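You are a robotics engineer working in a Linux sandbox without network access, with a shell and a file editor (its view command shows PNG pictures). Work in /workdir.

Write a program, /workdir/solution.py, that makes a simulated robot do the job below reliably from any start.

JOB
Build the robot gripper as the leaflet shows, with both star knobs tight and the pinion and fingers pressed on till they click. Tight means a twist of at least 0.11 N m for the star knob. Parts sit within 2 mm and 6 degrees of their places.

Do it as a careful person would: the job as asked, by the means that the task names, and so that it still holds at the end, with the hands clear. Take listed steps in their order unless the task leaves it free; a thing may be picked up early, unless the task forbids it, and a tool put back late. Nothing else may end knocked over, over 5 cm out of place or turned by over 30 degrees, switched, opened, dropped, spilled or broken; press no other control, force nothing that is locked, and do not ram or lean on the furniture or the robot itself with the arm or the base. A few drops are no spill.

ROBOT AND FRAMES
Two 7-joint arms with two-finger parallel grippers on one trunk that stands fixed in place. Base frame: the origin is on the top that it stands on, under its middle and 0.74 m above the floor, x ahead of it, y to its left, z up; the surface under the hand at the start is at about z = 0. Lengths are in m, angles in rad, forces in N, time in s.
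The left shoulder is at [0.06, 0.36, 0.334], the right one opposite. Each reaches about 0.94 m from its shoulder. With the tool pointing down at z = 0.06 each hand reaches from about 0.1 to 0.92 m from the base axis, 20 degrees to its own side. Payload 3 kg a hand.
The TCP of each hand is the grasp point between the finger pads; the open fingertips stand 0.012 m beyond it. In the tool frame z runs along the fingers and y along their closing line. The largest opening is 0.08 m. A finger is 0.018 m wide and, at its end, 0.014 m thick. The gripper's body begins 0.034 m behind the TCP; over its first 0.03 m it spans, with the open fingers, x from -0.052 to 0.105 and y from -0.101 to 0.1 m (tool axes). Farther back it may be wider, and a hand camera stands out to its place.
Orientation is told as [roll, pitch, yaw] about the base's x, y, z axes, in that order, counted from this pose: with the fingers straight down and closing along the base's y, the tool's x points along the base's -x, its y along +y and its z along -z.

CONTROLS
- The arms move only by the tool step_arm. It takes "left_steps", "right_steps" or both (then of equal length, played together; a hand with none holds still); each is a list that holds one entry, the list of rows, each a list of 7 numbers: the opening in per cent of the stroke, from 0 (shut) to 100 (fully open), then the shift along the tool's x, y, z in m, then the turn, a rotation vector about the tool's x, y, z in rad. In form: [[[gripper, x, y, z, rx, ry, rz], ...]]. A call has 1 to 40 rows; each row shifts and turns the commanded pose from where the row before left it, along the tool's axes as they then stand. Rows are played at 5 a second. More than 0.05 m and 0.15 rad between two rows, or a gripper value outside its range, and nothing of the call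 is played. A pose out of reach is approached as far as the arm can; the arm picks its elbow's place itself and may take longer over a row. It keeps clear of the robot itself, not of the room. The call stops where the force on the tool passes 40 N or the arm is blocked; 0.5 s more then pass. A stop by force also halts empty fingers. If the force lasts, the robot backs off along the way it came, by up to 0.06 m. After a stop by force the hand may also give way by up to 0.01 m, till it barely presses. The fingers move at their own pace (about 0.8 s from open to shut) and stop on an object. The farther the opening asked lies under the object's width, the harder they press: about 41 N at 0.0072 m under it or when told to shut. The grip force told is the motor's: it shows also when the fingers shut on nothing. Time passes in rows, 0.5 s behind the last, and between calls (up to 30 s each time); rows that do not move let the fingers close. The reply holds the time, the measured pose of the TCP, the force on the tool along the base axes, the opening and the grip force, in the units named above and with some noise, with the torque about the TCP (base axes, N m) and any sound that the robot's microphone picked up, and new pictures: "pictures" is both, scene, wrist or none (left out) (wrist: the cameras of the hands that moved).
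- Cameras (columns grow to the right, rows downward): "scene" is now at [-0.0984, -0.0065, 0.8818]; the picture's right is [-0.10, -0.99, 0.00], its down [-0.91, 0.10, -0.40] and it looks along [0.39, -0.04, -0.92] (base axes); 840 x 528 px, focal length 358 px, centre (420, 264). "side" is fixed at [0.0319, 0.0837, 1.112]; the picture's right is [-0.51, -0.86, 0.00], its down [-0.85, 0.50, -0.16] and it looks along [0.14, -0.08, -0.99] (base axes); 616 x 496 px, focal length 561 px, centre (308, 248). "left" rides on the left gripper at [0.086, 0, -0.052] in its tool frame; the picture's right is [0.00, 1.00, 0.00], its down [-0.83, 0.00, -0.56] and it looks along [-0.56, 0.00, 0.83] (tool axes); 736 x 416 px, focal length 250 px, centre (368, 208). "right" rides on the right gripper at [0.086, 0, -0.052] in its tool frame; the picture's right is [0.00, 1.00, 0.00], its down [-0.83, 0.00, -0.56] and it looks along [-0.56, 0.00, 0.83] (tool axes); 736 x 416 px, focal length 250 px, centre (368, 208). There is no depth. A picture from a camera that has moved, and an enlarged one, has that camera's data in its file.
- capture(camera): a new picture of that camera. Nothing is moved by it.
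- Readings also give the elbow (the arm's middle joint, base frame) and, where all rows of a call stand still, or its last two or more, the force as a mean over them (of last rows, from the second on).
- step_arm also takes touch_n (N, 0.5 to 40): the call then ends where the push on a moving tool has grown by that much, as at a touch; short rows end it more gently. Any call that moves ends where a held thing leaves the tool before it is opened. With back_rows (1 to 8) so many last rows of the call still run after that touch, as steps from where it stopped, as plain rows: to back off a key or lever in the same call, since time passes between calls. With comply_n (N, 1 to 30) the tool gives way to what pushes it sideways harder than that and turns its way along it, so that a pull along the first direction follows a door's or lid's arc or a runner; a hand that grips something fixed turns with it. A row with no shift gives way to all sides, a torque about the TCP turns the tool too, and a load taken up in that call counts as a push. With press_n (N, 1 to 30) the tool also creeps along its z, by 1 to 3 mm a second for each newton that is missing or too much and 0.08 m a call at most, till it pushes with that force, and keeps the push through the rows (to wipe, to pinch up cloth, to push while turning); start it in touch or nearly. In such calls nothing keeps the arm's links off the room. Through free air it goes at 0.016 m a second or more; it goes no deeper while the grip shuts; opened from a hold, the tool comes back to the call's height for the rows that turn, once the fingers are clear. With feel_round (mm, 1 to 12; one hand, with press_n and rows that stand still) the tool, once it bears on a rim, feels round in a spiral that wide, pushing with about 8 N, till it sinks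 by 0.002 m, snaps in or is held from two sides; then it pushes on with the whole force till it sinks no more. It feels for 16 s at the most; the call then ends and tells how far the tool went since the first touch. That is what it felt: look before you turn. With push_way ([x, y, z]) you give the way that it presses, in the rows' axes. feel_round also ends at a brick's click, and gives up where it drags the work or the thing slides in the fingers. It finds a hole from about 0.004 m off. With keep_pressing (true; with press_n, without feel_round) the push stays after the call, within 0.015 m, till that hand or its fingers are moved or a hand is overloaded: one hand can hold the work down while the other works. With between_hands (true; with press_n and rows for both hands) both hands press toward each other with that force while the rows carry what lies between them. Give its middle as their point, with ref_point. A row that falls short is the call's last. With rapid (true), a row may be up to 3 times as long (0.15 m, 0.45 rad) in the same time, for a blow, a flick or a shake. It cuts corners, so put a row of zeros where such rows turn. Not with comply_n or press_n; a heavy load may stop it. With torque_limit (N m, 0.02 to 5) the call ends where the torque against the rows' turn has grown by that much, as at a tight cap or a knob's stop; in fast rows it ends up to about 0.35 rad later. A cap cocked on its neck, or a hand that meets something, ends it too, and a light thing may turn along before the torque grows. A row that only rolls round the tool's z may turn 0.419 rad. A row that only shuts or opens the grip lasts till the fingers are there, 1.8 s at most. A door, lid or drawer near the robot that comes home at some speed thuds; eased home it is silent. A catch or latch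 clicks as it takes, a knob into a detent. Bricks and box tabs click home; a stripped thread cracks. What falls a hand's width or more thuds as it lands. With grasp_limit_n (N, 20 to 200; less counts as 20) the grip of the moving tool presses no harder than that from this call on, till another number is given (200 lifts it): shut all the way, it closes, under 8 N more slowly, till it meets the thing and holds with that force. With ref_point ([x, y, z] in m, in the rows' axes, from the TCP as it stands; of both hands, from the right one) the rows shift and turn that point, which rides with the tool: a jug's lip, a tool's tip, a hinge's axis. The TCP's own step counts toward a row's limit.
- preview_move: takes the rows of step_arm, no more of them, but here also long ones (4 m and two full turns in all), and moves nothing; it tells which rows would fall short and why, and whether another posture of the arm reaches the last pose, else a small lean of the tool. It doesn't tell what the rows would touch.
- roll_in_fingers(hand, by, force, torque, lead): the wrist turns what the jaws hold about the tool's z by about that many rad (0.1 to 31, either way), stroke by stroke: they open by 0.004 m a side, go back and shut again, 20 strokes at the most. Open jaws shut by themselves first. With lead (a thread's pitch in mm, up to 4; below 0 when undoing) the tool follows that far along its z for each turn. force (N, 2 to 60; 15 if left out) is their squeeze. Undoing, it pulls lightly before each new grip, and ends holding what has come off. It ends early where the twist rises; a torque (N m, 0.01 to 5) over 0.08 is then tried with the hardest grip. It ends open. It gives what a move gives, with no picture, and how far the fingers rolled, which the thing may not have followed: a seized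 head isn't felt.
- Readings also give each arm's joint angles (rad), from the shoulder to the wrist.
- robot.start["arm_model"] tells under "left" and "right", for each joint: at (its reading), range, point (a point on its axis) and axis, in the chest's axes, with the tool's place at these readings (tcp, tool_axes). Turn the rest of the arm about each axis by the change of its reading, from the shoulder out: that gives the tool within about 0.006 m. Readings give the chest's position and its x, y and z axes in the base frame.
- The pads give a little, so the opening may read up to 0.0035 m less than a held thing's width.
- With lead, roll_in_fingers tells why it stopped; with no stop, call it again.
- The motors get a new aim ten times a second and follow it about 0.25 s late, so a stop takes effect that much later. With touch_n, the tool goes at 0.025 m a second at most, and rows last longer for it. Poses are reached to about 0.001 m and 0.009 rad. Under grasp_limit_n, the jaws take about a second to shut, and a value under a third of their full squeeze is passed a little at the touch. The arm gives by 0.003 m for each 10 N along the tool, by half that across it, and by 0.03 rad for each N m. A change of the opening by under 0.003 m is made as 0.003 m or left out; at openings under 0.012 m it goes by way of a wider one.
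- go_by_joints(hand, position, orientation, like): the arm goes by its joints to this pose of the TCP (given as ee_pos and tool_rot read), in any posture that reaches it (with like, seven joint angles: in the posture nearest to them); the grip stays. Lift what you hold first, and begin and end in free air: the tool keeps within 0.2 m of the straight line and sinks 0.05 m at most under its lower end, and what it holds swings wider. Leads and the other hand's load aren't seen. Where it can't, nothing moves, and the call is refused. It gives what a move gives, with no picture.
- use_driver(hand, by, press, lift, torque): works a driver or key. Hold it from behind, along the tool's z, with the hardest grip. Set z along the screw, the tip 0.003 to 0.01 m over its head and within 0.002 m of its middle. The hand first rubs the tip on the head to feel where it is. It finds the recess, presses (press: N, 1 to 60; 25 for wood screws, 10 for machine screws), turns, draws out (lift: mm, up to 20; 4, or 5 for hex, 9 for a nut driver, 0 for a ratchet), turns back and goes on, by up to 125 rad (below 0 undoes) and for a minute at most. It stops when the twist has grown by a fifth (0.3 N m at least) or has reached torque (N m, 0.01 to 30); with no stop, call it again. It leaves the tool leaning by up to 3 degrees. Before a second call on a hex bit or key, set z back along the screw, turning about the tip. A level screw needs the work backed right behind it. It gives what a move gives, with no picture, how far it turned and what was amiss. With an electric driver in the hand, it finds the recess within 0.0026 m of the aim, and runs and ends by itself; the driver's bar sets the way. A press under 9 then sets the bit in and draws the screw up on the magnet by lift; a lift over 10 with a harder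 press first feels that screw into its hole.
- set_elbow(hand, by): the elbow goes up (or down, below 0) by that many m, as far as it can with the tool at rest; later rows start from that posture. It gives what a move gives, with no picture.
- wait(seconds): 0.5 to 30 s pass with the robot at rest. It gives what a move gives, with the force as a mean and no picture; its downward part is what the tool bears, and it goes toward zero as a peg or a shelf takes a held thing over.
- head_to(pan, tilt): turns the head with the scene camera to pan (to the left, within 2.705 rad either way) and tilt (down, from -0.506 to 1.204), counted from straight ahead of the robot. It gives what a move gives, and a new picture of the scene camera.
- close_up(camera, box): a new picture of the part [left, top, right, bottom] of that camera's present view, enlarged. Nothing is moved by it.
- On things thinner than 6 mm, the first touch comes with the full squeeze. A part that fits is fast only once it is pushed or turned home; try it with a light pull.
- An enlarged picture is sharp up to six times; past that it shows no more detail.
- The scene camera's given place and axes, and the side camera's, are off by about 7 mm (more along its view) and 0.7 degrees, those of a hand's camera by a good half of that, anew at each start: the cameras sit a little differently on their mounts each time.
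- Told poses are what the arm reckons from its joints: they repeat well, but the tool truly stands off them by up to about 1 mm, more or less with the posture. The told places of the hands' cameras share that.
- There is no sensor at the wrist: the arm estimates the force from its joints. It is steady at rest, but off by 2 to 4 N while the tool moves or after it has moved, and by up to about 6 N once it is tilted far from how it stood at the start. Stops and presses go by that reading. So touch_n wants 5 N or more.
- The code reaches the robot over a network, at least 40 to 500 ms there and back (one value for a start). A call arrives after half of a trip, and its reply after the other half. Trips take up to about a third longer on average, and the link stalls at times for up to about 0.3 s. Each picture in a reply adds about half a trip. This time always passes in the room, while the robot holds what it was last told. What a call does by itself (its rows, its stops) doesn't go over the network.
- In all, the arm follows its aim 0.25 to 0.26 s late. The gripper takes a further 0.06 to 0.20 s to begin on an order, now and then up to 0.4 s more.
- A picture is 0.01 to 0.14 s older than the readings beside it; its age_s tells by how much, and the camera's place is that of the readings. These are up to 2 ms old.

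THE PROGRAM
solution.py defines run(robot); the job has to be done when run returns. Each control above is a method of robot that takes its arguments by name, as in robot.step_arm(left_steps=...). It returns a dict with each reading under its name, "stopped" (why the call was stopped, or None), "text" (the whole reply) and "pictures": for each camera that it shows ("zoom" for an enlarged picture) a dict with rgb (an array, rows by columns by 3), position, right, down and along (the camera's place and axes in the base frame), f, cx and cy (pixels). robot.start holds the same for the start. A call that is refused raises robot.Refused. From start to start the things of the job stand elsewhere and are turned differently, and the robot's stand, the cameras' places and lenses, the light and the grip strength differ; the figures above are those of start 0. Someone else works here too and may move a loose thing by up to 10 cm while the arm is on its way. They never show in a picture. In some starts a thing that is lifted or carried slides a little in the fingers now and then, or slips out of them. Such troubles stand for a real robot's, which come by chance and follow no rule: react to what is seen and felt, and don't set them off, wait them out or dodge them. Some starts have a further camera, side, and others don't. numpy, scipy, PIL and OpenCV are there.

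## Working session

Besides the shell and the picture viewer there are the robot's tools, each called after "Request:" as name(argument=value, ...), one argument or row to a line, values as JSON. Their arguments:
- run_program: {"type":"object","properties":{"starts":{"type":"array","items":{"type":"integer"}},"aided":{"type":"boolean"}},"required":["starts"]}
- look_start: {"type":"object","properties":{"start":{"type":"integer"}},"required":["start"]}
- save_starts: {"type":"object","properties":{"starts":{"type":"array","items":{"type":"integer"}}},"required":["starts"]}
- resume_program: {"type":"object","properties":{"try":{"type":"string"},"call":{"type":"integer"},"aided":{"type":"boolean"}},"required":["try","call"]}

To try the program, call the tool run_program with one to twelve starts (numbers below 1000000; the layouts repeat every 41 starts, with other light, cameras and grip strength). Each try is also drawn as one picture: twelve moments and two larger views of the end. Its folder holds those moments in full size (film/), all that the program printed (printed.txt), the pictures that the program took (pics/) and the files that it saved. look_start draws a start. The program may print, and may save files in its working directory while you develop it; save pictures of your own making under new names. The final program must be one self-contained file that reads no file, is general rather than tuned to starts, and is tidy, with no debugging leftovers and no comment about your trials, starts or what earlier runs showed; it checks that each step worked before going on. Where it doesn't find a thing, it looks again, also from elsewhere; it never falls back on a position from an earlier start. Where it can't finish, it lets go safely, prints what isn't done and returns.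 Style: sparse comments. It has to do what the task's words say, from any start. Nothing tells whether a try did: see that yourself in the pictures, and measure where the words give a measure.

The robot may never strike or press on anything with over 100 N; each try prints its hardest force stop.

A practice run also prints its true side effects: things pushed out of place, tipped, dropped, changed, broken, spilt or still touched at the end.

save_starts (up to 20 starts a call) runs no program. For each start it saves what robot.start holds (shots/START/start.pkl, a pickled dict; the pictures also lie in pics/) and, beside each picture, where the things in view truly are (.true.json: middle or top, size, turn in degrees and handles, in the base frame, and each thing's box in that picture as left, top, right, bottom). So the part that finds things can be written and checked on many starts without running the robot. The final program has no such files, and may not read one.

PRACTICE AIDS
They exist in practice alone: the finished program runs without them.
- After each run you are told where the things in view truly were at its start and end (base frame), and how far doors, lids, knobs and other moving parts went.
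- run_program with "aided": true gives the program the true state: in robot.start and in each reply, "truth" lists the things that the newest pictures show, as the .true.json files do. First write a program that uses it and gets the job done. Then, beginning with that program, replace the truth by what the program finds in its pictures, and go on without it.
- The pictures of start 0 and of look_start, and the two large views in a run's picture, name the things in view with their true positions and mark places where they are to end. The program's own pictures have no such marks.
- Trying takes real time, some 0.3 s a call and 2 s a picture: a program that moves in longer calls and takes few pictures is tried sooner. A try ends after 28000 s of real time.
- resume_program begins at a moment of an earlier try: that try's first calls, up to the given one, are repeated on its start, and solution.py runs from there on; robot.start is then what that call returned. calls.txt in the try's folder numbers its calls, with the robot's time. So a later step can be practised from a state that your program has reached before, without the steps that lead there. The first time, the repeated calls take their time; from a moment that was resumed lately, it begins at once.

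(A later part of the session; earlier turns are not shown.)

```bash
cd /workdir && cat src/65_scout.py
```

```text
# ---------------------------------------------------------------- looking for things

CELLS = np.array(list(itertools.product(np.arange(-0.04, 0.66, 0.02), np.arange(-0.9, 0.62, 0.02), [0.01])))
SURE = 0.33


def overlap(a, b, margin):
    """Whether the middle of one of two things lies in the other, as seen from above."""
    return any(clearance(s.boxes(), t.boxes()[0][0][:3, 3] * [1, 1, 0] + np.linspace(0, 0.02, 5)[:, None] * UP).min() < margin
               for s, t in ((a, b), (b, a)))


class Scout(Rig):
    def __init__(self, robot):
        super().__init__(robot)
        self.tone, self.decoys, self.body = None, [], None

    def head_view(self, pan=0.0):
        return View(self.link.call("head_to", pan=pan, tilt=1.2)["pictures"]["scene"])

    def survey(self):
        """Clears the view, then finds the kit and all that stands around it."""
        self.things, self.bulky, self.clutter = [], [], [Clutter(at(600), (0.44, 2.4, 0.29))]
        for arm in self.arms:
            arm.glide(pose((-0.04, 0, max(0.36 - arm.T[2, 3], 0))) @ arm.T)
        for arm in self.arms:
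            self.park(arm)
        views = {"scene": self.head_view(), **{arm.hand: arm.wide() for arm in self.arms}}
        self.tone, self.clutter = table_tone(views["scene"]), []
        masks = {view: colours(view, self.tone) for view in views.values()}
        seen = [(score, thing, view) for view in masks for score, thing in bulky_things(view, masks[view])]
        for score, thing, view in sorted(seen, key=lambda s: -s[0]):
            if all(dist(thing.T[:2, 3], t.T[:2, 3]) > (0.4 if t.kind == thing.kind else 0.15) for t in self.bulky):
                thing.refit(view, masks[view])
                self.bulky.append(thing)
                note("bulky", thing.kind, view.tool is None, round(score, 2), thing.T[:2, 3], round(math.degrees(heading(thing.T))))  #DEV
        cells = CELLS
        for camera, view in views.items():
            cells = self.scan(camera, view, cells, SHAPES)
        for view in masks:
            self.map_clutter(view, masks[view])

    def map_clutter(self, view, masks):
        known = self.everything()
        for patch, P in islands(view, ~masks["wood"], masks["wood"], 100 * MM ** 2, 0.02, 0.6):
            outline = view.ground(cv2.findNonZero(patch)[:, 0], 0.008)[:, :2]
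            middle, size, angle = cv2.minAreaRect(outline.astype(np.float32))
            steep = dist(P[:2], view.eye[:2]) < 1.2 * view.eye[2]
            if steep and max(size) < 0.17 and min(size) > 0.008 and masks["odd"][patch > 0].mean() > 0.3:
                thing = Clutter(pose((*middle, 0), rz(math.radians(angle))), (*size, min(0.8 * min(size), 0.06)), view)
                if not any(overlap(thing, t, 0.005 if t.source is view else 0.02) for t in known):
                    self.clutter.append(thing)

    def scan(self, camera, view, cells, kinds):
        """Looks closely at those cells of the table that a wide picture shows, and gives back the others."""
        masks = colours(view, self.tone)
        px = float(view.scale(view.ground(view.size / 2)))
        table = masks["wood"].astype(np.uint8)
        for patch, _ in islands(view, ~masks["wood"], masks["wood"], 0, 0.02, 0.5):
            table |= cv2.dilate(patch, disc(2))
        self.record(view, view, [k for k in kinds if SHAPES[k].radius * px > 22])
        uv = view.project(cells)
        facing = unit(view.eye - cells)
        todo = view.shows(uv, 6) & (sample(table, uv) > 0) & (facing[:, 2] > 0.62) & (facing @ view.T[:3, 2] < -0.3)
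        done = np.zeros(len(cells), bool)
        size = np.round(view.size * np.clip(0.75 * MM * px, 1 / 6, 0.6)).astype(int)
        corners = np.array(list(itertools.product(*(np.linspace(0, n, 25).astype(int) for n in view.size - size))))
        rim = np.minimum(0.025 * px, size / 8)
        inside = (np.abs(uv - (corners + size / 2)[:, None]) < size / 2 - rim).all(2)
        while (inside @ (todo & ~done).astype(int)).max() > min(25, len(cells) // 20):
            best = (inside @ (todo & ~done).astype(int)).argmax()
            picture = self.link.zoom(camera, corners[best], size)
            picture = dict(picture, position=view.told[:3, 3])
            self.record(View(picture, offset(view.told, view.T), view.tool, view.screens), view, kinds)
            done |= inside[best] & todo
        return cells[~done]

    def record(self, view, source, kinds):
        masks = colours(view, self.tone)
        if self.body in self.things:
            view.screens = view.screens + [(self.body.shape, self.body.T)]
        for kind in kinds:
            rivals = self.loose(kind)
            shape = self.body.shape if kind == "body" and self.body and len(self.body.members) > 1 else None
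            for merit, T in spot(view, masks, kind, shape):
                if kind in ("pinion", "knob") and T[2, 2] < -0.98:
                    T = T @ pose(R=turn((PI, 0, 0)))
                T = grounded(SHAPES[kind], T, RESTS[kind][0][2, 3])
                thing = Thing(kind, T, merit - 0.15 * (kind == "spacer" and T[2, 2] < 0.9), source)
                twins = [t for t in rivals if dist(t.middle, thing.middle) < 0.02 + thing.shape.radius / 2][:1]
                rivals = [t for t in rivals if t not in twins]
                twins += [t for t in self.things if t.kind != kind and overlap(thing, t, 0.004)]
                refuted = any(k == kind and dist(P, thing.middle) < 0.02 for k, P in self.decoys)
                refuted |= any(clearance(t.boxes(), np.linspace(thing.middle, view.eye, 60)).min() == 0 for t in self.bulky)
                beaten = any(t.merit + 0.15 * (t.kind == kind and t.source is not source) > thing.merit for t in twins)
                if thing.merit > SURE and not refuted and not beaten:
                    note("  seen", kind, round(thing.merit, 2), thing.middle, "up", T[2, :3], round(math.degrees(heading(T))))  #DEV
                    self.things = [t for t in self.things if t not in twins] + [thing]
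                    self.clutter = [c for c in self.clutter if not (c.source and overlap(c, thing, 0.005))]

    def loose(self, kind):
        return [t for t in self.things if t.kind == kind]

    def hover(self, P, height, count):
        """Yields an arm each time that its camera is over P, seeing it from another side."""
        options = [(c + self.effort(a, q) + 2 * (not a.calibrated), a, q, yaw)
                   for a in self.arms for c, q, yaw in self.viewpoints(a, P, height)]
        for _ in range(count):
            if options:
                _, arm, q, yaw = min(options, key=lambda o: o[0])
                options = [o for o in options if abs(wrap(o[3] - yaw)) > 1.8]
                self.engage(arm, q)
                if not arm.load:
                    arm.jaws(0.08)
                yield arm

    def lookouts(self, near):
        """Yields (camera, wide picture, cells to scan) from one place after another, beginning near that place."""
        def around(P):
            return CELLS[np.linalg.norm(CELLS - P, axis=1) < 0.2]

        for arm in self.hover(near, 0.24, 2) if near is not None else ():
            yield arm.hand, arm.wide(), around(near)
        for arm in self.arms:
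            self.park(arm)
        for pan in (0.9, -0.9) if near is None else ():
            yield "scene", self.head_view(pan), around(np.zeros(3))
        yield "scene", self.head_view(), CELLS
        for arm in self.arms:
            yield arm.hand, arm.wide(), CELLS
        places = [(0.12, 0.12), (0.12, -0.12), (0.4, 0.2), (0.4, -0.2), (0.3, -0.6), (0.3, 0.5), (0.1, -0.65)]
        for P in [t.middle * [1, 1, 0] for t in [self.body] if t] + [np.array([*p, 0]) for p in places]:
            for arm in self.hover(P, 0.24, 2):
                yield arm.hand, arm.wide(), around(P)

    def search(self, kind, near=None):
        """Looks about until it sees a part of that kind that it didn't know of."""
        before = len(self.loose(kind))
        say("search", kind, near)  #DEV
        for camera, view, cells in self.lookouts(near):
            self.scan(camera, view, cells, [kind])
            if len(self.loose(kind)) > before:
                return
        raise Trouble(f"no {kind} is to be seen")

    def identify(self, arm, thing):
        """Measures a thing from close by, and gives the picture."""
        view = arm.look(thing.points(), 0.028 if thing.source else 0.012)
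        masks = colours(view, self.tone)
        fits = []
        doubtful = arm.calibrated and thing.upright and thing.kind in ("body", "servo") and (thing.source or len(thing.members) == 1)
        for yaw in (0, PI) if doubtful else (0,):
            T, quality = slide(view, thing.shape, thing.T @ at(yaw=yaw), 0.012 if thing.source else 0.006, thing.spin)
            fits.append((quality * (1.1 if thing.upright else 1), T))
        if max(f[0] for f in fits) < 0.33 or thing is not self.body:
            fits += spot(view, masks, thing.kind, thing.shape if len(thing.members) > 1 else None)
        others = [t.middle for t in self.loose(thing.kind) if t is not thing]
        merit, T = max((f for f in fits if all(dist(put(f[1], thing.shape.middle), P) > 0.015 for P in others)),
                       key=lambda f: f[0], default=(0, T))
        snap("see_" + thing.kind, view, [(thing.shape, T)])  #DEV
        note("identify", thing.kind, arm.hand, [round(f[0], 2) for f in fits], mm(put(T, thing.shape.middle) - thing.middle), "up", T[2, :3], "z", mm(T[2, 3]))  #DEV
        if merit < (0.2 if thing is self.body else 0.27):
            self.things.remove(thing)
            if thing.merit < 0.5:
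                self.decoys.append((thing.kind, thing.middle))
            raise Lost(f"the {thing.kind} isn't where it was", thing.kind, thing.middle * [1, 1, 0] if thing.merit > 0.5 else None)
        self.correct(thing.source, (put(T, thing.shape.middle) - thing.middle) * [1, 1, 0])
        thing.T, thing.merit, thing.source = T, 1.0, None
        self.clutter = [c for c in self.clutter if not (c.source and overlap(c, thing, 0.005))]
        return view

    def correct(self, source, error):
        """What one picture showed is off by about the same amount all over."""
        if source and dist(error) < source.slack:
            source.slack = 0.012
            for thing in self.everything():
                if thing.source is source:
                    thing.T = pose(error) @ thing.T

    def glance(self, arm, clutter=False):
        """Measures the leaflet or carton next to a hand anew and, if asked, maps what else lies there."""
        near = [t for t in self.bulky if clearance(t.boxes(), arm.T[:3, 3] - UP * 0.02) < 0.14]
        if arm.calibrated and (near or clutter):
            view = arm.wide()
            masks = colours(view, self.tone)
            for thing in near:
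                thing.refit(view, masks)
            if clutter:
                self.map_clutter(view, masks)

    def calibrate(self, arm):
        """Finds how the hand's camera sits, from four views of the body."""
        if arm.calibrated:
            return
        body, views = self.body, []
        arm.jaws(0.08)
        sets = list(itertools.combinations(self.viewpoints(arm, body.middle, 0.11), 4))
        if not sets:
            raise Trouble(f"the {arm.hand} hand can't get over the body")
        best = min(sets, key=lambda s: sum(o[0] for o in s) + 2 * abs(sum(np.exp(1j * o[2]) for o in s)))
        for _, q, _ in sorted(best, key=lambda o: o[1][6], reverse=bool(arm.q[6] > 0)):
            self.engage(arm, q)
            views.append(arm.look(body.points(), 0.012) if views else self.identify(arm, body))
        result = hand_eye(views, body.shape, lifted(body.T, -body.T[2, 3]))
        if result is None:
            raise Trouble("the views of the body don't agree")
        (arm.mount, body.T), arm.calibrated = result, True
        self.identify(arm, body)
```

```bash
cd /workdir && cat src/70_handling.py src/75_plan.py
```

```text
# ---------------------------------------------------------------- taking parts up and setting them down

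RISE = 0.07
HOME = np.array([0.33, 0.0, 0.0])
Grip = namedtuple("Grip", "T width cost put rest", defaults=(0.0, np.eye(4), np.eye(4)))
Pick = namedtuple("Pick", "cost arm thing T grip back q")

# The point, closing line and width for turning a part over or moving it aside.
PINCHES = {"body": [((x, 0, 35), Y, 56) for x in (0, 25, -25)],
           "servo": [((0, 0, 24), Y, 20), ((0, 0, 27), X, 54)],
           "pinion": [((0, 0, 4), rz(PI / 16) @ Y, 26.2)],
           "rack": [((0, 0, 9), X, 72), ((30, 0, 31), X, 9), ((30, 0, 31), Y, 7), ((0, 1.6, 9), Y, 13.4), ((-28, 1.6, 9), Y, 13.4)],
           "spacer": [((0, 0, 13.5), Y, 12)],
           "cover": [((x, 0, 10), Y, 56) for x in (0, 25, -25, 50, -50)],
           "knob": [((0, 0, 8.6), X, 21), ((0, 0, 8.6), Y, 18.4)],
           "finger": [((0, 0, 42), Y, 14), ((0, 0, 42), X, 8), ((0, 19, 8), Z, 16), ((0, 9.2, 8), Y, 34.5)],
           "tip": [((0, 0, 14), X, 14.7), ((0, 0, 14), Y, 20.6)]}
LEANS = list(itertools.product((0, 15, -15, 25, -25, 35, -35, 45, -45, 55, -55, 65, -65), (0, 7, -7, 14, -14), [0]))
FLIPS = list(itertools.product(range(-55, 56, 4), [0], (0, 6, 12)))


def pad_height(T, width):
    """How high the jaws' lowest corner is over the table."""
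    return T[2, 3] + 12.3 * MM * T[2, 2] - 9.3 * MM * abs(T[2, 0]) - (width / 2 + 0.02) * abs(T[2, 1])


def regrips(kind, T):
    """Grips by which a part that lies as in T can be set down the same way up, or more upright."""
    shape, up, found = SHAPES[kind], T[2, :3], []
    bulk = [box(at(), *b) for b in BULK[kind]]
    for (point, axis, width), rest in itertools.product(PINCHES[kind], RESTS[kind][kind == "cover":]):
        goal = rest[2, :3]
        plain = up @ goal > 0.98
        if max(abs(axis @ up), abs(axis @ goal)) > 0.3 or not (plain or goal[2] > up[2] + 0.5) or up @ goal < -0.5:
            continue
        rest = pose(-put(rest, shape.middle) * [1, 1, 0]) @ rest
        for (tilt, roll, short), y in itertools.product(np.radians(LEANS if plain else FLIPS), (axis, -axis)):
            z = -turn(y * tilt) @ unit(up - y * (y @ up))
            G = pose(np.array(point) * MM, turn(np.cross(y, up) * roll) @ np.c_[np.cross(y, z), y, z])
            leaning = grounded(shape, rest @ pose(R=turn(y * short * np.sign(np.cross(up, goal) @ y))))
            for S in (T, leaning):
                G[:3, 3] += unit(S[2, :3] - y * (y @ S[2, :3])) * max(1.5 * MM - pad_height(S @ G, width * MM), 0)
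            palms = carried(np.array([T @ G, leaning @ G, G]), PALM_BALLS)
            room = (palms[:2, :, 2] - PALM_BALLS[:, 3]).min()
            # Each pad has to meet the part well inside its own edges.
            pads = put(G, [(0, s * (width / 2 - 1) * MM, z * MM) for s in (1, -1) for z in (0, 5, 10)])
            if (room > 2 * MM and (clearance(bulk, palms[2, :, :3]) > PALM_BALLS[:, 3] + MM).all()
                    and clearance(bulk, pads).reshape(2, 3).min(1).max() < 3 * MM):
                cost = abs(tilt) * plain + 15 * abs(roll) + 6 * short + max(1 - room / 0.01, 0)
                found.append(Grip(G, width * MM, cost + abs(point[0]) / 100 + abs(axis @ X) * 0.3, leaning, rest))
    return found


class Handler(Scout):
    def picks(self, thing, T, choices, enough=8):
        """Some ways to take the thing from the pose T by these (cost, arm, grip), the best first."""
        spins, spaces, options, found = SPINS.get(thing.kind, 1) if abs(T[2, 2]) > 0.98 else 1, {}, [], []
        T = lifted(T, max(-put(T, thing.shape.corners)[:, 2].min(), 0))
        for (cost, arm, grip), spin in itertools.product(choices, range(spins)):
            S = T @ at(yaw=2 * PI * spin / spins)
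            G = lifted(S @ grip.T, max(MM - pad_height(S @ grip.T, grip.width), 0))
            spaces.setdefault((arm, grip.width), []).append((cost + grip.cost, S, G, grip))
        for (arm, width), group in spaces.items():
            space = self.space(arm, width + 12 * MM, [thing])
            rooms = space.tool_room([G for _, _, G, _ in group])
            options += [(cost + tightness(room), arm, space, *rest) for room, (cost, *rest) in zip(rooms, group) if room > MM]
        for _, arm, space, S, G, grip in sorted(options, key=lambda o: o[0])[:40 * enough]:
            if sum(pick.arm is arm for pick in found) < enough:
                for cost, back, q in itertools.islice(self.ways_out(arm, space, thing, S, G), 1):
                    cost += min(c for c, a, g in choices if a is arm and g is grip) + grip.cost + self.effort(arm, q)
                    found.append(Pick(cost, arm, thing, S, grip._replace(T=inv(S) @ G), back, q))
        return sorted(found, key=lambda p: p.cost)

    def ways_out(self, arm, space, thing, T, G):
        """Yields (cost, way, posture) for straight ways up from a grip, from whose end the thing is in view."""
        if not len(postures(arm.hand, G)):
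            return
        load = filling(thing.boxes(T))
        for slant in (0, 0.6, -0.6, 1.05, -1.05):
            back = turn(G[:3, 1] * slant) @ UP * (RISE + 0.025 * abs(slant))
            x, y, z = put(inv(pose(back) @ G @ CAMERA), put(T, thing.shape.middle))
            if abs(x) < z and abs(y) < 0.65 * z and space.gap(carried(pose(back), load)) > 0:
                lane = space.lane(G, back)
                if lane:
                    yield lane[0] + abs(slant), back, lane[1]

    def crowding(self, thing, places):
        """What it costs to have the thing at these (x, y, heading), among the other things."""
        long = thing.kind in ("body", "cover")
        ways = np.c_[np.cos(places[:, 2]), np.sin(places[:, 2]), 0 * places[:, 2]]
        spine = (places * [1, 1, 0] + UP * 0.01)[:, None] + ways[:, None] * np.linspace(-0.05, 0.05, 5)[:, None] * long
        cost = np.zeros(len(places))
        for other in self.everything([thing]):
            gap = clearance(other.boxes(), spine).min(1) - (0.032 if long else thing.shape.radius)
            reach = 0.11 if other.kind in ("body", "finger", "leaflet", "carton") else 0.06
            cost += np.where(gap > 0.012, 2 * np.maximum(1 - gap / reach, 0) ** 2, np.inf)
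        return cost

    def free_places(self, thing):
        """(cost, frame) for some free places on the table."""
        places = np.array(list(itertools.product(np.arange(0.2, 0.47, 0.02), np.arange(-0.4, 0.41, 0.02),
                                                 np.arange(12) * PI / 6)))
        away = np.linalg.norm(places[:, :2] - HOME[:2], axis=1)
        if thing.kind == "body":
            cost = 60 * away ** 2 + 0.6 * np.cos(places[:, 2]) ** 2
        else:
            cost = 4 * away ** 2 + np.linalg.norm(places[:, :2] - thing.middle[:2], axis=1)
        cost += self.crowding(thing, places)
        found = []
        while len(found) < 72 and cost.min() < np.inf:
            x, y, yaw = places[cost.argmin()]
            found.append((cost.min(), pose((x, y, 0), rz(yaw))))
            cost[(np.abs(places - (x, y, yaw)) < (0.07, 0.07, 0.1)).all(1)] = np.inf
        return found

    def berths(self, arm, thing, grip, places):
        """(cost, frame, posture) for those places at which a thing in that grip can be set down."""
        space = self.space(arm, grip.width + 12 * MM, [thing])
        lanes = [(cost, F, space.lane(self.landing(F, grip, grip.T), UP * RISE)) for cost, F in places]
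        return [(cost + lane[0], F, lane[1]) for cost, F, lane in lanes if lane]

    @staticmethod
    def landing(frame, grip, G):
        T = frame @ grip.put @ G
        return lifted(T, max(MM - pad_height(T, grip.width), 0))

    def plan_shift(self, thing, prospect):
        """The best (pick, frame, posture) to move a thing to a pose whose prospect is not None."""
        grips, places, options, plans, prospects = regrips(thing.kind, thing.T), self.free_places(thing), [], [], {}
        for arm, rises in itertools.product(self.arms, (True, False)):
            choices = [(0, arm, grip) for grip in grips if (grip.rest[2, 2] > thing.T[2, 2] + 0.3) == rises]
            for pick in self.picks(thing, thing.T, choices)[:4 if rises else 2]:
                options += [(pick.cost + cost + 0.12 * dist(pick.q, q) + 3 * (1 - pick.grip.rest[2, 2]), pick, F, q)
                            for cost, F, q in self.berths(arm, thing, pick.grip, places)]
        for cost, pick, F, q in sorted(options, key=lambda o: o[0]):
            key = (F @ pick.grip.rest).tobytes()
            if key not in prospects:
                prospects[key] = prospect(F @ pick.grip.rest)
            if prospects[key] is not None:
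                plans.append((cost + prospects[key], pick, F, q))
            if len(plans) > 4 or len(prospects) > 40:
                break
        note("  shift", thing.kind, len(grips), len(options), len(prospects), [round(p[0], 1) for p in plans])  #DEV
        return min(plans, key=lambda p: p[0])[1:] if plans else None

    def shift(self, thing, prospect):
        """Turns or moves a thing, and tells whether it found a way to try."""
        plan = self.plan_shift(thing, prospect)
        if plan and self.take(plan[0]):
            self.put_down(plan[0].arm, plan[0].grip, *plan[1:])
        return bool(plan)

    def take(self, pick):
        """Goes over a thing and takes it, unless a close look shows that the pick doesn't suit it."""
        arm, thing = pick.arm, pick.thing
        self.calibrate(arm)
        arm.jaws(pick.grip.width + 12 * MM)
        self.engage(arm, pick.q)
        steep = self.identify(arm, thing)
        self.glance(arm)
        for again in self.picks(thing, thing.T, [(0, arm, pick.grip)], 16) if thing.T[2, :3] @ pick.T[2, :3] > 0.98 else ():
            way = offset(arm.T, pose(again.back) @ again.T @ again.grip.T)
            if dist(way[:3]) < 0.04 and dist(way[3:]) < 0.6 and apart(arm.hand, again.q, arm.q) < 0.2:
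                thing.T = again.T
                self.grasp(again, steep)
                return True
        return False

    def grasp(self, pick, steep):
        arm, thing, grip = pick.arm, pick.thing, pick.grip
        goal = thing.T @ grip.T
        top = pose(0.85 * pick.back) @ goal
        arm.play(arm.line(arm.aim, top, 0.02) + arm.line(top, goal, 0.005), touch_n=12)
        if dist(arm.T[:3, 3], goal[:3, 3]) > 3 * MM:
            arm.barred.append(goal)
            raise Trouble(f"something is in the way next to the {thing.kind}")
        low = arm.look(thing.points(), 0.004)
        thing.T, _ = triangulate(steep, low, thing.shape, thing.T, thing.spin)
        snap("low_" + thing.kind, low, [(thing.shape, thing.T)])  #DEV
        aside = ((thing.T @ grip.T)[:3, 3] - arm.T[:3, 3]) * [1, 1, 0]
        if dist(aside) > 1.5 * MM:
            arm.glide(pose(aside) @ arm.aim, 0.005)
        if not arm.shut(grip.width):
            raise Trouble(f"the jaws didn't get hold of the {thing.kind}")
        view = arm.look(thing.points(), 0.004)
        T, quality = slide(view, thing.shape, thing.T, 0.0025, thing.spin, sink=0)
        snap("shut_" + thing.kind, view, [(thing.shape, T)])  #DEV
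        note("  shut", thing.kind, arm.width, round(quality, 2), mm(offset(thing.T, T)), "hold", mm(offset(inv(grip.T), inv(view.tool) @ T)))  #DEV
        if thing.kind == "cover" and T[2, 3] > 6 * MM:
            self.clutter.append(Clutter(lifted(T, -T[2, 3]), (0.072, 0.072, 0.012)))
        self.things.remove(thing)
        arm.load, arm.hold, arm.grip = thing, inv(view.tool) @ (T if quality > 0.15 else thing.T), grip
        arm.glide(pose(pick.back) @ arm.aim)

    def has_slid(self, arm):
        """Whether a picture shows the held part elsewhere in the jaws than it was."""
        shape = merged([(arm.load.shape, arm.hold)])
        view = arm.look(arm.load.points(arm.T @ arm.hold), 0.006)
        view.screens.pop()
        _, still = refine([view], shape, view.tool, np.full(6, 1e-6))
        T, moved = locate(view, shape, view.tool, (0.003, 0, 0.006, 0, 0.12, 0), (0.003, 0.0005, 0.006, 0.003, 0.12, 0.01))
        before, after = (view.project(put(S, shape.P)) for S in (view.tool, T))
        slip = np.linalg.norm(after - before, axis=1).mean() / view.scale(put(T, shape.middle))
        snap("held_" + arm.load.kind, view, [(shape, T)])  #DEV
        note("  held", arm.load.kind, round(still, 2), round(moved, 2), mm(slip), mm(offset(view.tool, T)), "w", arm.width)  #DEV
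        return moved > still + 0.05 and slip > 0.6 * MM

    def let_go(self, arm, spare):
        width, arm.load, arm.aim = arm.grip.width, None, arm.T
        arm.jaws(width + spare)

    def put_down(self, arm, grip, frame, q):
        thing = arm.load
        self.engage(arm, q)
        goal = self.landing(frame, grip, inv(arm.hold))
        top, near = lifted(goal, RISE - 0.01), lifted(goal, 8 * MM)
        arm.play(arm.line(arm.aim, top, 0.02) + arm.line(top, near, 0.005), touch_n=10)
        arm.glide(lifted(goal, -2 * MM), 0.001, touch_n=6)
        note("  put", thing.kind, mm(offset(goal, arm.T)), "height", mm(arm.T[2, 3] - goal[2, 3]), arm.read("contact_force"))  #DEV
        if arm.T[2, 3] - goal[2, 3] > 0.012:
            self.clutter.append(Clutter(frame, (0.04, 0.04, 0.03)))
            raise Trouble(f"something is in the way under the {thing.kind}")
        thing.T = frame @ grip.rest
        self.things.append(thing)
        self.let_go(arm, 12 * MM)
        arm.rise(RISE)

    def put_aside(self, arm):
        """Sets what an arm holds on a free place."""
        arm.load.T = arm.T @ arm.hold
        berths = self.berths(arm, arm.load, arm.grip, self.free_places(arm.load))
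        if not berths:
            raise Trouble(f"there is no free place for the {arm.load.kind}")
        _, frame, q = min(berths, key=lambda b: b[0] + self.effort(arm, b[2]))
        self.put_down(arm, arm.grip, frame, q)


# ---------------------------------------------------------------- the leaflet's steps and the ways to do them

def from_above(x, y, z, width, yaws=(0,)):
    return [Grip(at(x, y, z, yaw) @ pose(R=DOWN), width * MM) for yaw in yaws]


# Each part's seat in the body's frame, and the step whose part carries it.
Step = namedtuple("Step", "kind seat parent", defaults=(0,))
STEPS = [Step("body", at()), Step("servo", at(-10, 0, 4)), Step("pinion", at(0, 0, 38)),
         Step("rack", at(0, -19, 30)), Step("rack", at(0, 19, 30, PI)),
         Step("spacer", at(64, 0, 30)), Step("spacer", at(-64, 0, 30)), Step("cover", at(0, 0, 48)),
         Step("knob", at(64, 0, 53)), Step("knob", at(-64, 0, 53)),
         Step("finger", at(30, 0, 54, PI), 3), Step("finger", at(-30, 0, 54), 4),
         Step("tip", at(30, 0, 86, PI), 10), Step("tip", at(-30, 0, 86), 11)]
KNOBS = [n for n, step in enumerate(STEPS) if step.kind == "knob"]

# Heights over the seat in mm: where the part meets the work, how far the hand lowers it, and below which it is in.
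Fit = namedtuple("Fit", "grips meets lowest inside touch")
FITS = {"servo": Fit(from_above(0, 0, 38, 20, (0, PI)), 27, 8.5, 11, 12),
        "pinion": Fit(from_above(0, 0, 13, 26.2, [PI / 16]), 8, -1, 4.5, 8),
        "rack": Fit(from_above(30, 0, 30.5, 7, (0, PI)), 16, -0.5, 2.5, 12),
        "spacer": Fit(from_above(0, 0, 20, 12), 30, 0.5, 3, 12),
        "cover": Fit(from_above(0, 0, 10, 56), 18, 0, 2.5, 12),
        "knob": Fit(from_above(0, 0, 17, 18.4), 7, 2, 6.5, 5),
        "finger": Fit(from_above(0, 0, 28.6, 14, (0, PI)), 12, -1, 8, 10),
        "tip": Fit(from_above(0, 0, 22, 20.6) + from_above(0, 0, 22, 14.7, [PI / 2]), 24, -1, 19, 12)}

# Where the shut fingertips press a part home.
THUMBS = {"servo": from_above(-8, 0, 45.4, 0, (0, PI)), "pinion": from_above(0, 0, 20.3, 0),
          "finger": from_above(0, 20, 28.3, 0, (PI / 2, -PI / 2)), "tip": from_above(0, 0, 40.3, 0, (0, PI / 2))}

# How one hand holds the cover while the other rolls the knob at its +x end to and fro.
HOLDS = [at(-66, 0, 50) @ pose(R=turn((0, -math.radians(tilt), 0)) @ rz(side) @ DOWN)
         for side, tilts in ((PI, (55, 65, 75)), (0, (25, 35, 45))) for tilt in tilts]
HOLD_LANE = 0.05
STROKE = PI / 2
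ROLLS = np.linspace(0, STROKE, 4)

Way = namedtuple("Way", "cost arm grip seat q")
Team = namedtuple("Team", "cost arm start q hold holder_q")


class Planner(Handler):
    def used_by(self, n):
        """The things that are off the table by step n."""
        return [t for t in self.things if t.kind in {s.kind for s in STEPS[:n]} - {STEPS[n].kind}]

    def way_in(self, n, T, arm, grip):
        """The best way for a hand with that grip down to a seat of a body at T, or None."""
        kind, spins, found = STEPS[n].kind, SPINS.get(STEPS[n].kind, 1), []
        space = self.space(arm, grip.width + 8 * MM, self.used_by(n))
        for spin in range(0, spins, math.ceil(spins / 8)):
            seat = STEPS[n].seat @ at(yaw=2 * PI * spin / spins)
            lane = space.lane(T @ seat @ grip.T, UP * (FITS[kind].meets + 50) * MM)
            stroke = FULL_STROKE
            if lane and kind == "knob":
                stroke = space.free_roll(nearest(arm.hand, T @ seat @ grip.T, lane[1])[0])
            if lane and stroke > 2:
                found.append(Way(lane[0] + 0.4 * (FULL_STROKE - stroke) + self.effort(arm, lane[1]), arm, grip, seat, lane[1]))
        return min(found, key=lambda way: way.cost, default=None)

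    def ways_in(self, n, T, grips):
        return [way for way in (self.way_in(n, T, arm, grip) for arm in self.arms for grip in grips) if way]

    def team(self, n, T):
        """The best way for one hand to roll a knob of a body at T while the other holds the far end, or None."""
        end, skip, options, teams = at(yaw=PI * (STEPS[n].seat[0, 3] < 0)), self.used_by(n), [], []
        for arm in self.arms:
            space = self.space(arm, 0.03, skip)
            for start in (end @ at(64, 0, 71, yaw) @ pose(R=DOWN) for yaw in np.arange(12) * PI / 6):
                path = [lifted(T @ start, RISE)] + [T @ start @ at(yaw=a) for a in ROLLS]
                stance = space.tool_room(path).min() > 6 * MM and space.stance(path)
                options += [(*stance, arm, start, path)] if stance else []
        for cost, q, arm, start, path in sorted(options, key=lambda o: o[0]):
            if any(team.cost < cost + 0.5 for team in teams):
                break
            Q = [p for S, a in zip(path, (0, *ROLLS)) for p in nearest(arm.hand, S, q + a * np.eye(7)[6])]
            beside = [balls.reshape(-1, 4) for balls in arm_balls(arm.hand, np.array(Q), hand_balls(0.03))]
            space = self.space(self.other(arm), 0.075, skip, beside)
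            lanes = [(space.lane(T @ end @ H, -HOLD_LANE * (T @ end @ H)[:3, 2]), end @ H) for H in HOLDS]
            teams += [Team(cost + lane[0], arm, start, q, hold, lane[1]) for lane, hold in lanes if lane]
        return min(teams, key=lambda team: team.cost, default=None)

    def site_cost(self, T):
        """How awkward the worst of the remaining steps is with the body at T; None if one can't be done."""
        worst = 0.0
        for n in range(len(self.body.members), len(STEPS)):
            costs = [way.cost for way in self.ways_in(n, T, FITS[STEPS[n].kind].grips)]
            if not costs:
                return None
            worst = max(worst, min(costs))
        for n in KNOBS[max(len(self.body.members) - 1 - KNOBS[0], 0):]:
            team = self.team(n, T)
            if not team:
                return None
            worst = max(worst, team.cost)
        return worst

    def move_body(self):
        if len(self.body.members) > 10 or not self.shift(self.body, self.site_cost):
            raise Trouble("there is no way to bring the body to a better place")

    def prospect(self, thing, choices, T):
        """The cost of going on with a thing once it lies at T, or None."""
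        if T[2, 2] < 0.98:
            choices = [(2, arm, grip) for grip in regrips(thing.kind, T) if grip.rest[2, 2] > T[2, 2] + 0.3
                       for arm in self.arms]
        return min((pick.cost for pick in self.picks(thing, T, choices, 2)), default=None)

    def make_room(self, thing):
        """Looks closer at a thing that no hand gets to, or else moves a neighbour away."""
        for arm in self.hover(thing.middle, 0.12, 1) if thing.source else ():
            self.calibrate(arm) if not arm.calibrated else self.identify(arm, thing)
            return self.glance(arm)
        gaps = {t: clearance(t.boxes(), thing.middle) for t in self.things if t not in (thing, self.body)}
        for other in sorted((t for t in gaps if gaps[t] < 0.13), key=gaps.get):
            if self.shift(other, lambda T: 0.0 if dist(T[:3, 3], thing.middle) > 0.15 else None):
                return
        if clearance(self.body.boxes(), thing.middle) > 0.13:
            raise Trouble(f"no hand gets to the {thing.kind}")
        self.move_body()

    def fetch(self, n):
        """Takes a part for step n in a grip that suits its seat, and gives the arm that has it."""
        kind = STEPS[n].kind
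        for _ in range(10):
            choices = [way[:3] for way in self.ways_in(n, self.body.T, FITS[kind].grips)]
            things = [t for t in self.loose(kind) if t.merit > 0.45] or self.loose(kind)
            picks = [pick for t in things if t.upright for pick in self.picks(t, t.T, choices)]
            if not choices:
                self.move_body()
            elif not things:
                self.search(kind)
            elif picks:
                pick = min(picks, key=lambda p: p.cost)
                if self.take(pick):
                    return pick.arm
            elif not any(self.shift(t, partial(self.prospect, t, choices)) for t in things):
                self.make_room(max(things, key=lambda t: t.source is not None))
        raise Trouble(f"no way was found to take a {kind}")
```

```bash
cd /workdir && cat src/80_build.py src/90_run.py dev/hooks.py
```

```text
# ---------------------------------------------------------------- building

PECKS = [(0, 0), (1.2, 0), (-1.2, 0), (0, 1.2), (0, -1.2), (2.4, 0), (-2.4, 0)]
CLICKING = ("pinion", "finger")
PITCH = 0.8


class Builder(Planner):
    def __init__(self, robot):
        super().__init__(robot)
        self.clicks, self.slides = 0, 0

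    def find_body(self, near=None):
        if not self.loose("body"):
            self.search("body", near)
        found = max(self.loose("body"), key=lambda t: t.merit)
        self.body = self.body or found
        self.body.T, self.body.source = found.T, found.source
        self.things = [t for t in self.things if t is not found] + [self.body]

    def prepare(self):
        """Finds the kit, and sees to it that the body stands where both hands can work on it."""
        if not self.body:
            self.survey()
            self.find_body()
        self.calibrate(min(self.arms, key=lambda arm: dist(FOOT[arm.hand], self.body.middle)))
        for _ in range(3):
            cost = self.site_cost(self.body.T)
            say("site", self.body.middle, round(heading(self.body.T), 2), cost)  #DEV
            if cost is not None:
                break
            self.move_body()
        for arm in self.arms:
            self.calibrate(arm)

    def see_body(self, arm):
        """Measures the body anew, and gives the picture; it has to be about where the hand was sent for."""
        before = self.body.T
        view = self.identify(arm, self.body)
        moved = offset(before, self.body.T)
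        if dist(moved[:3]) > 0.02 or dist(moved[3:]) > 0.3:
            raise Trouble("the body has moved")
        return view

    def measure(self, view, n, ranges):
        """Where a picture shows the part of step n, in the body's frame, and how well."""
        body, screens = self.body, view.screens
        kind, seat = body.members[n]
        view.screens = screens + [(SHAPES[k], body.T @ S) for m, (k, S) in enumerate(body.members) if m != n]
        T, quality = locate(view, SHAPES[kind], body.T @ seat, ranges, 2 * np.array(ranges))
        snap("member_" + kind, view, [(SHAPES[kind], T)])  #DEV
        note("  member", kind, round(quality, 2), mm(offset(body.T @ STEPS[n].seat, T)))  #DEV
        view.screens = screens
        return inv(body.T) @ T, quality

    def line_up(self, arm, n):
        """Brings a held part just over its seat, and gives the seat."""
        body, (kind, _, parent) = self.body, STEPS[n]
        way = self.way_in(n, body.T, arm, arm.grip)
        if not way:
            raise Trouble(f"the {arm.hand} hand can't get to the {kind}'s seat")
        self.engage(arm, way.q)
        steep, seat = self.see_body(arm), way.seat
        if parent:
            S, quality = self.measure(steep, parent, (0.003, 0.002, 0, 0, 0, 0))
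            S = S if quality > 0.25 else body.members[parent][1]
            seat = pose((S - STEPS[parent].seat)[:3, 3] * [1, 1, 0]) @ seat
        if arm.settle(lifted(body.T @ seat, (FITS[kind].meets + 5) * MM) @ inv(arm.hold), 0.005, touch_n=12)["stopped"]:
            raise Trouble(f"the {kind} met something over its seat")
        if self.has_slid(arm) and self.slides < 2:
            self.slides += 1
            raise Trouble(f"the {kind} slid in the jaws")
        if kind != "cover":
            low = arm.look(body.points(), 0.0)
            body.T, _ = triangulate(steep, low, body.shape, body.T, body.spin)
            snap("near_" + kind, low, [(body.shape, body.T)])  #DEV
        return seat

    def sink(self, arm, seat):
        """Lowers the held part into its seat; where it catches, tries again a little to the side."""
        kind = arm.load.kind
        fit, goal = FITS[kind], self.body.T @ seat @ inv(arm.hold)
        for x, y in PECKS:
            aim = goal @ at(x, y)
            arm.settle(lifted(aim, (fit.meets + 2) * MM))
            arm.glide(lifted(aim, fit.lowest * MM), np.clip(fit.meets / 16, 0.7, 1.5) * MM, touch_n=fit.touch)
            note("  in", kind, x, y, mm(offset(self.body.T @ seat, arm.T @ arm.hold)), arm.read("contact_force"))  #DEV
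            if arm.T[2, 3] - goal[2, 3] < fit.inside * MM:
                return
        raise Trouble(f"the {kind} doesn't go in")

    def press(self, arm, kind):
        """Presses harder and harder till the part clicks, or once if it isn't one that does."""
        for force in (14, 22, 30) if kind in CLICKING else (16,):
            arm.play([arm.aim] * 9, press_n=force)
            note("  press", kind, force, mm(arm.T[2, 3]), arm.read("contact_force"), arm.width)  #DEV
            if self.link.clicks > self.clicks:
                break
        arm.ease()

    def wind(self, arm, n):
        """Starts a knob on its thread, bearing lightly on it."""
        arm.glide(lifted(arm.aim, -1.5 * MM))
        arm.roll(self.space(arm, 0.027, self.used_by(n)).free_roll(arm.q))

    def mount(self, n):
        kind, self.clicks = STEPS[n].kind, self.link.clicks
        arm = self.fetch(n)
        seat = self.line_up(arm, n)
        self.sink(arm, seat)
        self.body.set_member(n, kind, lifted(seat, 4.5 * MM * (kind == "knob")))
        arm.load, self.slides = None, 0
        if kind == "knob":
            self.wind(arm, n)
        elif kind in CLICKING + ("tip",):
            self.press(arm, kind)
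        self.let_go(arm, 8 * MM)
        arm.rise(RISE)

    def inspect(self, n, limit):
        """Tells whether the part of step n lies less than limit over its seat, looking from elsewhere if need be."""
        body, (kind, seat, _) = self.body, STEPS[n]
        P, seen = put(body.T @ seat, SHAPES[kind].middle), False
        spin = {"spacer": 0, "knob": PI / 6, "pinion": 0.1}.get(kind, 0.03)
        near = [arm for arm in self.arms if dist(arm.T[:3, 3], P + UP * RISE) < 0.06]
        for arm in itertools.chain(near, self.hover(P, 0.1, 2)):
            S, quality = self.measure(self.identify(arm, body), n, (0.002, 0.002, 0.005, 0, 0, spin))
            seen |= quality > 0.25
            if quality > 0.25 and S[2, 3] - seat[2, 3] < limit and dist(S[:2, 3], seat[:2, 3]) < 3 * MM:
                if kind == "knob":
                    body.set_member(n, kind, pose((*seat[:2, 3], S[2, 3]), S[:3, :3]))
                return True
        if not seen and n == len(body.members) - 1:
            body.drop_member()
            raise Lost(f"the {kind} isn't in its seat", kind, P * [1, 1, 0])
        return False

    def go_over(self, n, grips):
        """Brings an empty hand over a seat, and gives its way and its picture of the body."""
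        ways = self.ways_in(n, self.body.T, grips)
        if not ways:
            self.move_body()
            raise Trouble(f"no hand got to the {STEPS[n].kind}")
        way = min(ways, key=lambda way: way.cost)
        way.arm.jaws(0.027)
        self.engage(way.arm, way.q)
        return way, self.see_body(way.arm)

    def thumb(self, n):
        """Presses a part home with the shut fingertips."""
        kind = STEPS[n].kind
        (_, arm, grip, seat, _), _ = self.go_over(n, THUMBS[kind])
        arm.shut(0.0)
        goal = self.body.T @ pose(self.body.members[n][1][:3, 3], seat[:3, :3]) @ grip.T
        if not arm.glide(lifted(goal, FITS[kind].inside * MM + 0.004), 0.005, touch_n=12)["stopped"]:
            arm.glide(lifted(goal, -4 * MM), 0.001, touch_n=8)
            self.press(arm, kind)
            if kind in CLICKING and self.link.clicks == self.clicks:
                arm.glide(lifted(arm.T, -0.016), 0.0015, touch_n=39)
        arm.rise(RISE)
        arm.jaws(0.04)

    def fit(self, n):
        """Does step n, or what is left of it, and checks it."""
        kind = STEPS[n].kind
        if len(self.body.members) == n:
            self.mount(n)
        limit = {"knob": 8, "pinion": 4}.get(kind, 2.2) * MM

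        def home():
            return self.inspect(n, limit) and (kind not in CLICKING or self.link.clicks > self.clicks)

        if not home():
            if kind in THUMBS:
                self.thumb(n)
            if kind not in THUMBS or not home():
                raise Trouble(f"the {kind} doesn't go home")

    def twist(self, arm, start, force, torque):
        """Rolls a knob by one stroke from that pose of the hand, and tells whether the twist rose to the torque."""
        if arm.settle(start, 0.028)["stopped"]:
            raise Trouble("the jaws don't get round the knob")
        reply = self.link.call("roll_in_fingers", hand=arm.hand, by=STROKE, force=force, torque=torque, lead=PITCH)
        note("  twist", force, torque, mm(offset(start, arm.T)), np.round(arm.q, 2), [(t["centre"][2], t["yaw"]) for t in _S["truth"] if t["name"] in ("star knob", "gripper body") and t["centre"][2] > 0.02])  #DEV
        arm.aim = arm.T
        arm.jaws(0.028)
        return "rose to the torque" in reply["text"]

    def screw_down(self, arm, n, start):
        """Runs a knob down, then tells whether the hardest grip feels it tight too, or turns it no further."""
        seat = STEPS[n].seat
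        height, headings = self.body.members[n][1][2, 3] - seat[2, 3], []
        for k in range(40):
            if self.twist(arm, lifted(start, max(height - k * PITCH * MM * STROKE / (2 * PI), 0)), 15, 0.14):
                break
        self.body.set_member(n, "knob", seat)
        for _ in range(5):
            if self.twist(arm, start, 60, 0.17):
                return True
            arm.glide(lifted(arm.aim, 0.018))
            view = arm.look(put(self.body.T @ seat, SHAPES["knob"].corners), 0.012)
            S, quality = self.measure(view, n, (0.001, 0.001, 0.003, 0, 0, PI / 6))
            headings.append(heading(S) if quality > 0.25 else math.nan)
            if len(headings) > 1 and abs(wrap(headings[-1] - headings[-2], PI / 3)) < 0.12:
                return True
        return False

    def tighten(self, n):
        """Screws a knob down while the other hand keeps the body from turning."""
        body, team = self.body, self.team(n, self.body.T)
        if not team:
            self.move_body()
            raise Trouble("the hands didn't get to the knob together")
        arm, holder = team.arm, self.other(team.arm)
        arm.jaws(0.028)
        holder.jaws(0.075)
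        self.engage(arm, team.q)
        self.see_body(arm)
        self.travel(holder, team.holder_q)
        if holder.glide(body.T @ team.hold, 0.005, touch_n=12)["stopped"] or not holder.shut(0.056):
            raise Trouble("the other hand doesn't get hold of the cover")
        steep = self.see_body(arm)
        if arm.glide(lifted(body.T @ team.start, 0.018), 0.005, touch_n=12)["stopped"]:
            raise Trouble("something is in the way over the knob")
        body.T, _ = triangulate(steep, arm.look(body.points(), 0.0), body.shape, body.T, body.spin)
        tight = self.screw_down(arm, n, body.T @ team.start)
        arm.rise(RISE)
        holder.jaws(0.075)
        holder.glide(nudge(holder.aim, (0, 0, -HOLD_LANE, 0, 0, 0)))
        if not tight or not self.inspect(n, 2 * MM):
            raise Trouble("the knob doesn't come down tight on the cover")


# ---------------------------------------------------------------- the whole job

MISHAPS = (Trouble, ValueError, ArithmeticError, IndexError, cv2.error)


class Job(Builder):
    def back_off(self):
        """Opens the jaws that carry nothing, and lifts the hands out of the work."""
        for arm in self.arms:
            arm.aim = arm.T
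            if not arm.load and arm.opening == 0:
                arm.jaws(arm.width + 0.008)
            load = filling(arm.load.boxes(arm.hold) if arm.load else [])
            if arm.T[2, 3] < 0.2 and self.space(arm, arm.width, load=load).tool_room(arm.T) < 0.02:
                arm.rise(RISE)

    def recover(self, trouble):
        place = getattr(trouble, "place", None)
        self.back_off()
        if self.body and self.body not in self.things + [arm.load for arm in self.arms]:
            self.find_body(place)
        elif place is not None:
            self.search(trouble.kind, place)
        elif self.body:
            self.glance(min(self.arms, key=lambda arm: arm.T[2, 3]), clutter=True)
        for arm in self.arms:
            if arm.load:
                self.put_aside(arm)

    def persist(self, step, attempts=8):
        """Tries a step till it works, and gives the last trouble if it never does."""
        trouble = None
        for arm in self.arms:
            arm.barred = []
        for _ in range(attempts):
            try:
                if trouble:
                    self.recover(trouble)
                step()
                return None
            except MISHAPS as mishap:
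                trouble = mishap
                dump(self, "trouble")  #DEV
                say("TROUBLE", repr(mishap), "" if isinstance(mishap, Trouble) else __import__("traceback").format_exc())  #DEV
        return trouble

    def withdraw(self):
        """Leaves both hands empty and away from the work."""
        self.back_off()
        for arm in self.arms:
            if arm.load:
                self.put_aside(arm)
        for arm in sorted(self.arms, key=lambda arm: -arm.T[2, 3]):
            self.park(arm)

    def set_down_here(self):
        for arm in self.arms:
            if arm.load:
                arm.glide(lifted(arm.T, -arm.T[2, 3]), 0.004, touch_n=8)
                self.let_go(arm, 0.012)
                arm.rise(RISE)

    def tasks(self):
        found = [("finding the kit", self.prepare)]
        for n, step in enumerate(STEPS[1:], 1):
            found.append((f"fitting a {step.kind}", partial(self.fit, n)))
            if step.kind == "knob":
                found.append(("tightening a knob", partial(self.tighten, n)))
        return found


def run(robot):
    job = Job(robot)
    tasks = job.tasks()
    tasks = resumed(job, tasks)  #DEV
    for k, (name, step) in enumerate(tasks):
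        checkpoint(job, name, len(tasks) - k)  #DEV
        trouble = job.persist(step)
        if trouble:
            print(f"Stopped, since {trouble}. Not done: {', '.join(name for name, _ in tasks[k:])}.")
            break
    else:
        print("The gripper is built.")
    if job.persist(job.withdraw, 2):
        job.persist(job.set_down_here, 1)
        print("The arms could not be parked.")


import os, pickle, time as _time, json as _json
np.set_printoptions(precision=3, suppress=True, linewidth=200)
_LOG = open("log.txt", "w") if not os.path.exists("/workdir/dev/OFFLINE_" + str(os.getpid())) else None
_S = {"calls": 0, "t": 0.0, "pic": 0, "cap": 1600, "truth": []}


def note(*a):
    line = " ".join(str(x) for x in a)
    if _LOG:
        _LOG.write(f"[{_S['calls']} t{_S['t']:.0f}] {line}\n"); _LOG.flush()


def say(*a):
    note(*a); print(f"[{_S['calls']}]", *a)


def trace(control, arguments, reply):
    _S["calls"] += 1
    if _S["calls"] > _S["cap"]: raise SystemError("too many calls")
    _S["t"] = reply.get("time", _S["t"])
    if reply.get("truth"): _S["truth"] = reply["truth"]
    if control not in ("close_up", "capture"):
        extra = [l for l in reply["text"].splitlines() if not l.startswith(("left_", "right_", "time", "chest", "head pan", "left joints", "right joints"))]
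        extra = " | ".join(extra)
        if extra.strip(): note("      >", control, {k: v for k, v in arguments.items() if not k.endswith("steps") and k not in ("like", "position", "orientation")}, extra[:500])


def snap(name, view, items):
    im = view.rgb[..., ::-1].copy()
    for k, (shape, T) in enumerate(items):
        idx, uv, n, w = view.edges(shape, T, margin=0)
        for p in uv[::2]:
            cv2.circle(im, (int(round(p[0] * 16)), int(round(p[1] * 16))), 12, [(0, 255, 0), (255, 0, 255), (255, 255, 0), (0, 255, 255)][k % 4], -1, cv2.LINE_AA, 4)
    if view.tool is not None: im = im[::-1, ::-1]
    cv2.imwrite(f"s{_S['calls']:04d}_{name}.jpg", im, [cv2.IMWRITE_JPEG_QUALITY, 90])
    pickle.dump(dict(told=view.told, T=view.T, f=view.f, c=view.c, tool=view.tool, poses=[T for _, T in items]), open(f"s{_S['calls']:04d}_{name}.pkl", "wb"))
VERBOSE = False


def mm(x): return np.round(np.asarray(x) * 1000, 1)


def dump(job, name, left=None):
    state = dict(left=left, tone=job.tone, decoys=job.decoys, clicks=job.link.clicks - job.clicks,
                 things=[(t.kind, t.T, t.merit, t.source is not None, t.members, t is job.body) for t in job.things],
                 bulky=[(t.kind, t.T) for t in job.bulky], clutter=[(t.T, t.size) for t in job.clutter],
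                 arms=[dict(mount=a.mount, calibrated=a.calibrated, opening=a.opening, gaps=a.gaps[-30:], aim=a.aim) for a in job.arms],
                 q=[a.q for a in job.arms], loads=[a.load and (a.load.kind, a.hold, tuple(a.grip)) for a in job.arms],
                 now={k: v for k, v in job.link.now.items() if k not in ("pictures", "truth")})
    pickle.dump(state, open(f"c{_S['calls']:04d}_{name.split()[-1]}.state", "wb"))


def restore(job, state):
    class Source: slack = 0.012
    job.tone, job.decoys, job.things = state["tone"], state["decoys"], []
    for kind, T, merit, source, members, is_body in state["things"]:
        t = Thing(kind, T, merit, Source() if source else None); t.members = members; t.set_member(0, *members[0])
        job.things.append(t)
        if is_body: job.body = t
    job.bulky = [Bulky(k, (*T[:2, 3], heading(T))) for k, T in state["bulky"]]
    job.clutter = [Clutter(T, size) for T, size in state["clutter"]]
    for a, d in zip(job.arms, state["arms"]): vars(a).update(d)


STATE = None
def resumed(job, tasks):
    if not STATE: return tasks
    restore(job, STATE)
    return tasks[-STATE["left"]:]
def checkpoint(job, name, left): note("##", name); dump(job, name, left)
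def tell(r):
    return " | ".join(l for l in r["text"].splitlines() if not l.startswith(("left_", "right_", "time", "chest", "head pan", "left joints", "right joints")))[:600]
```

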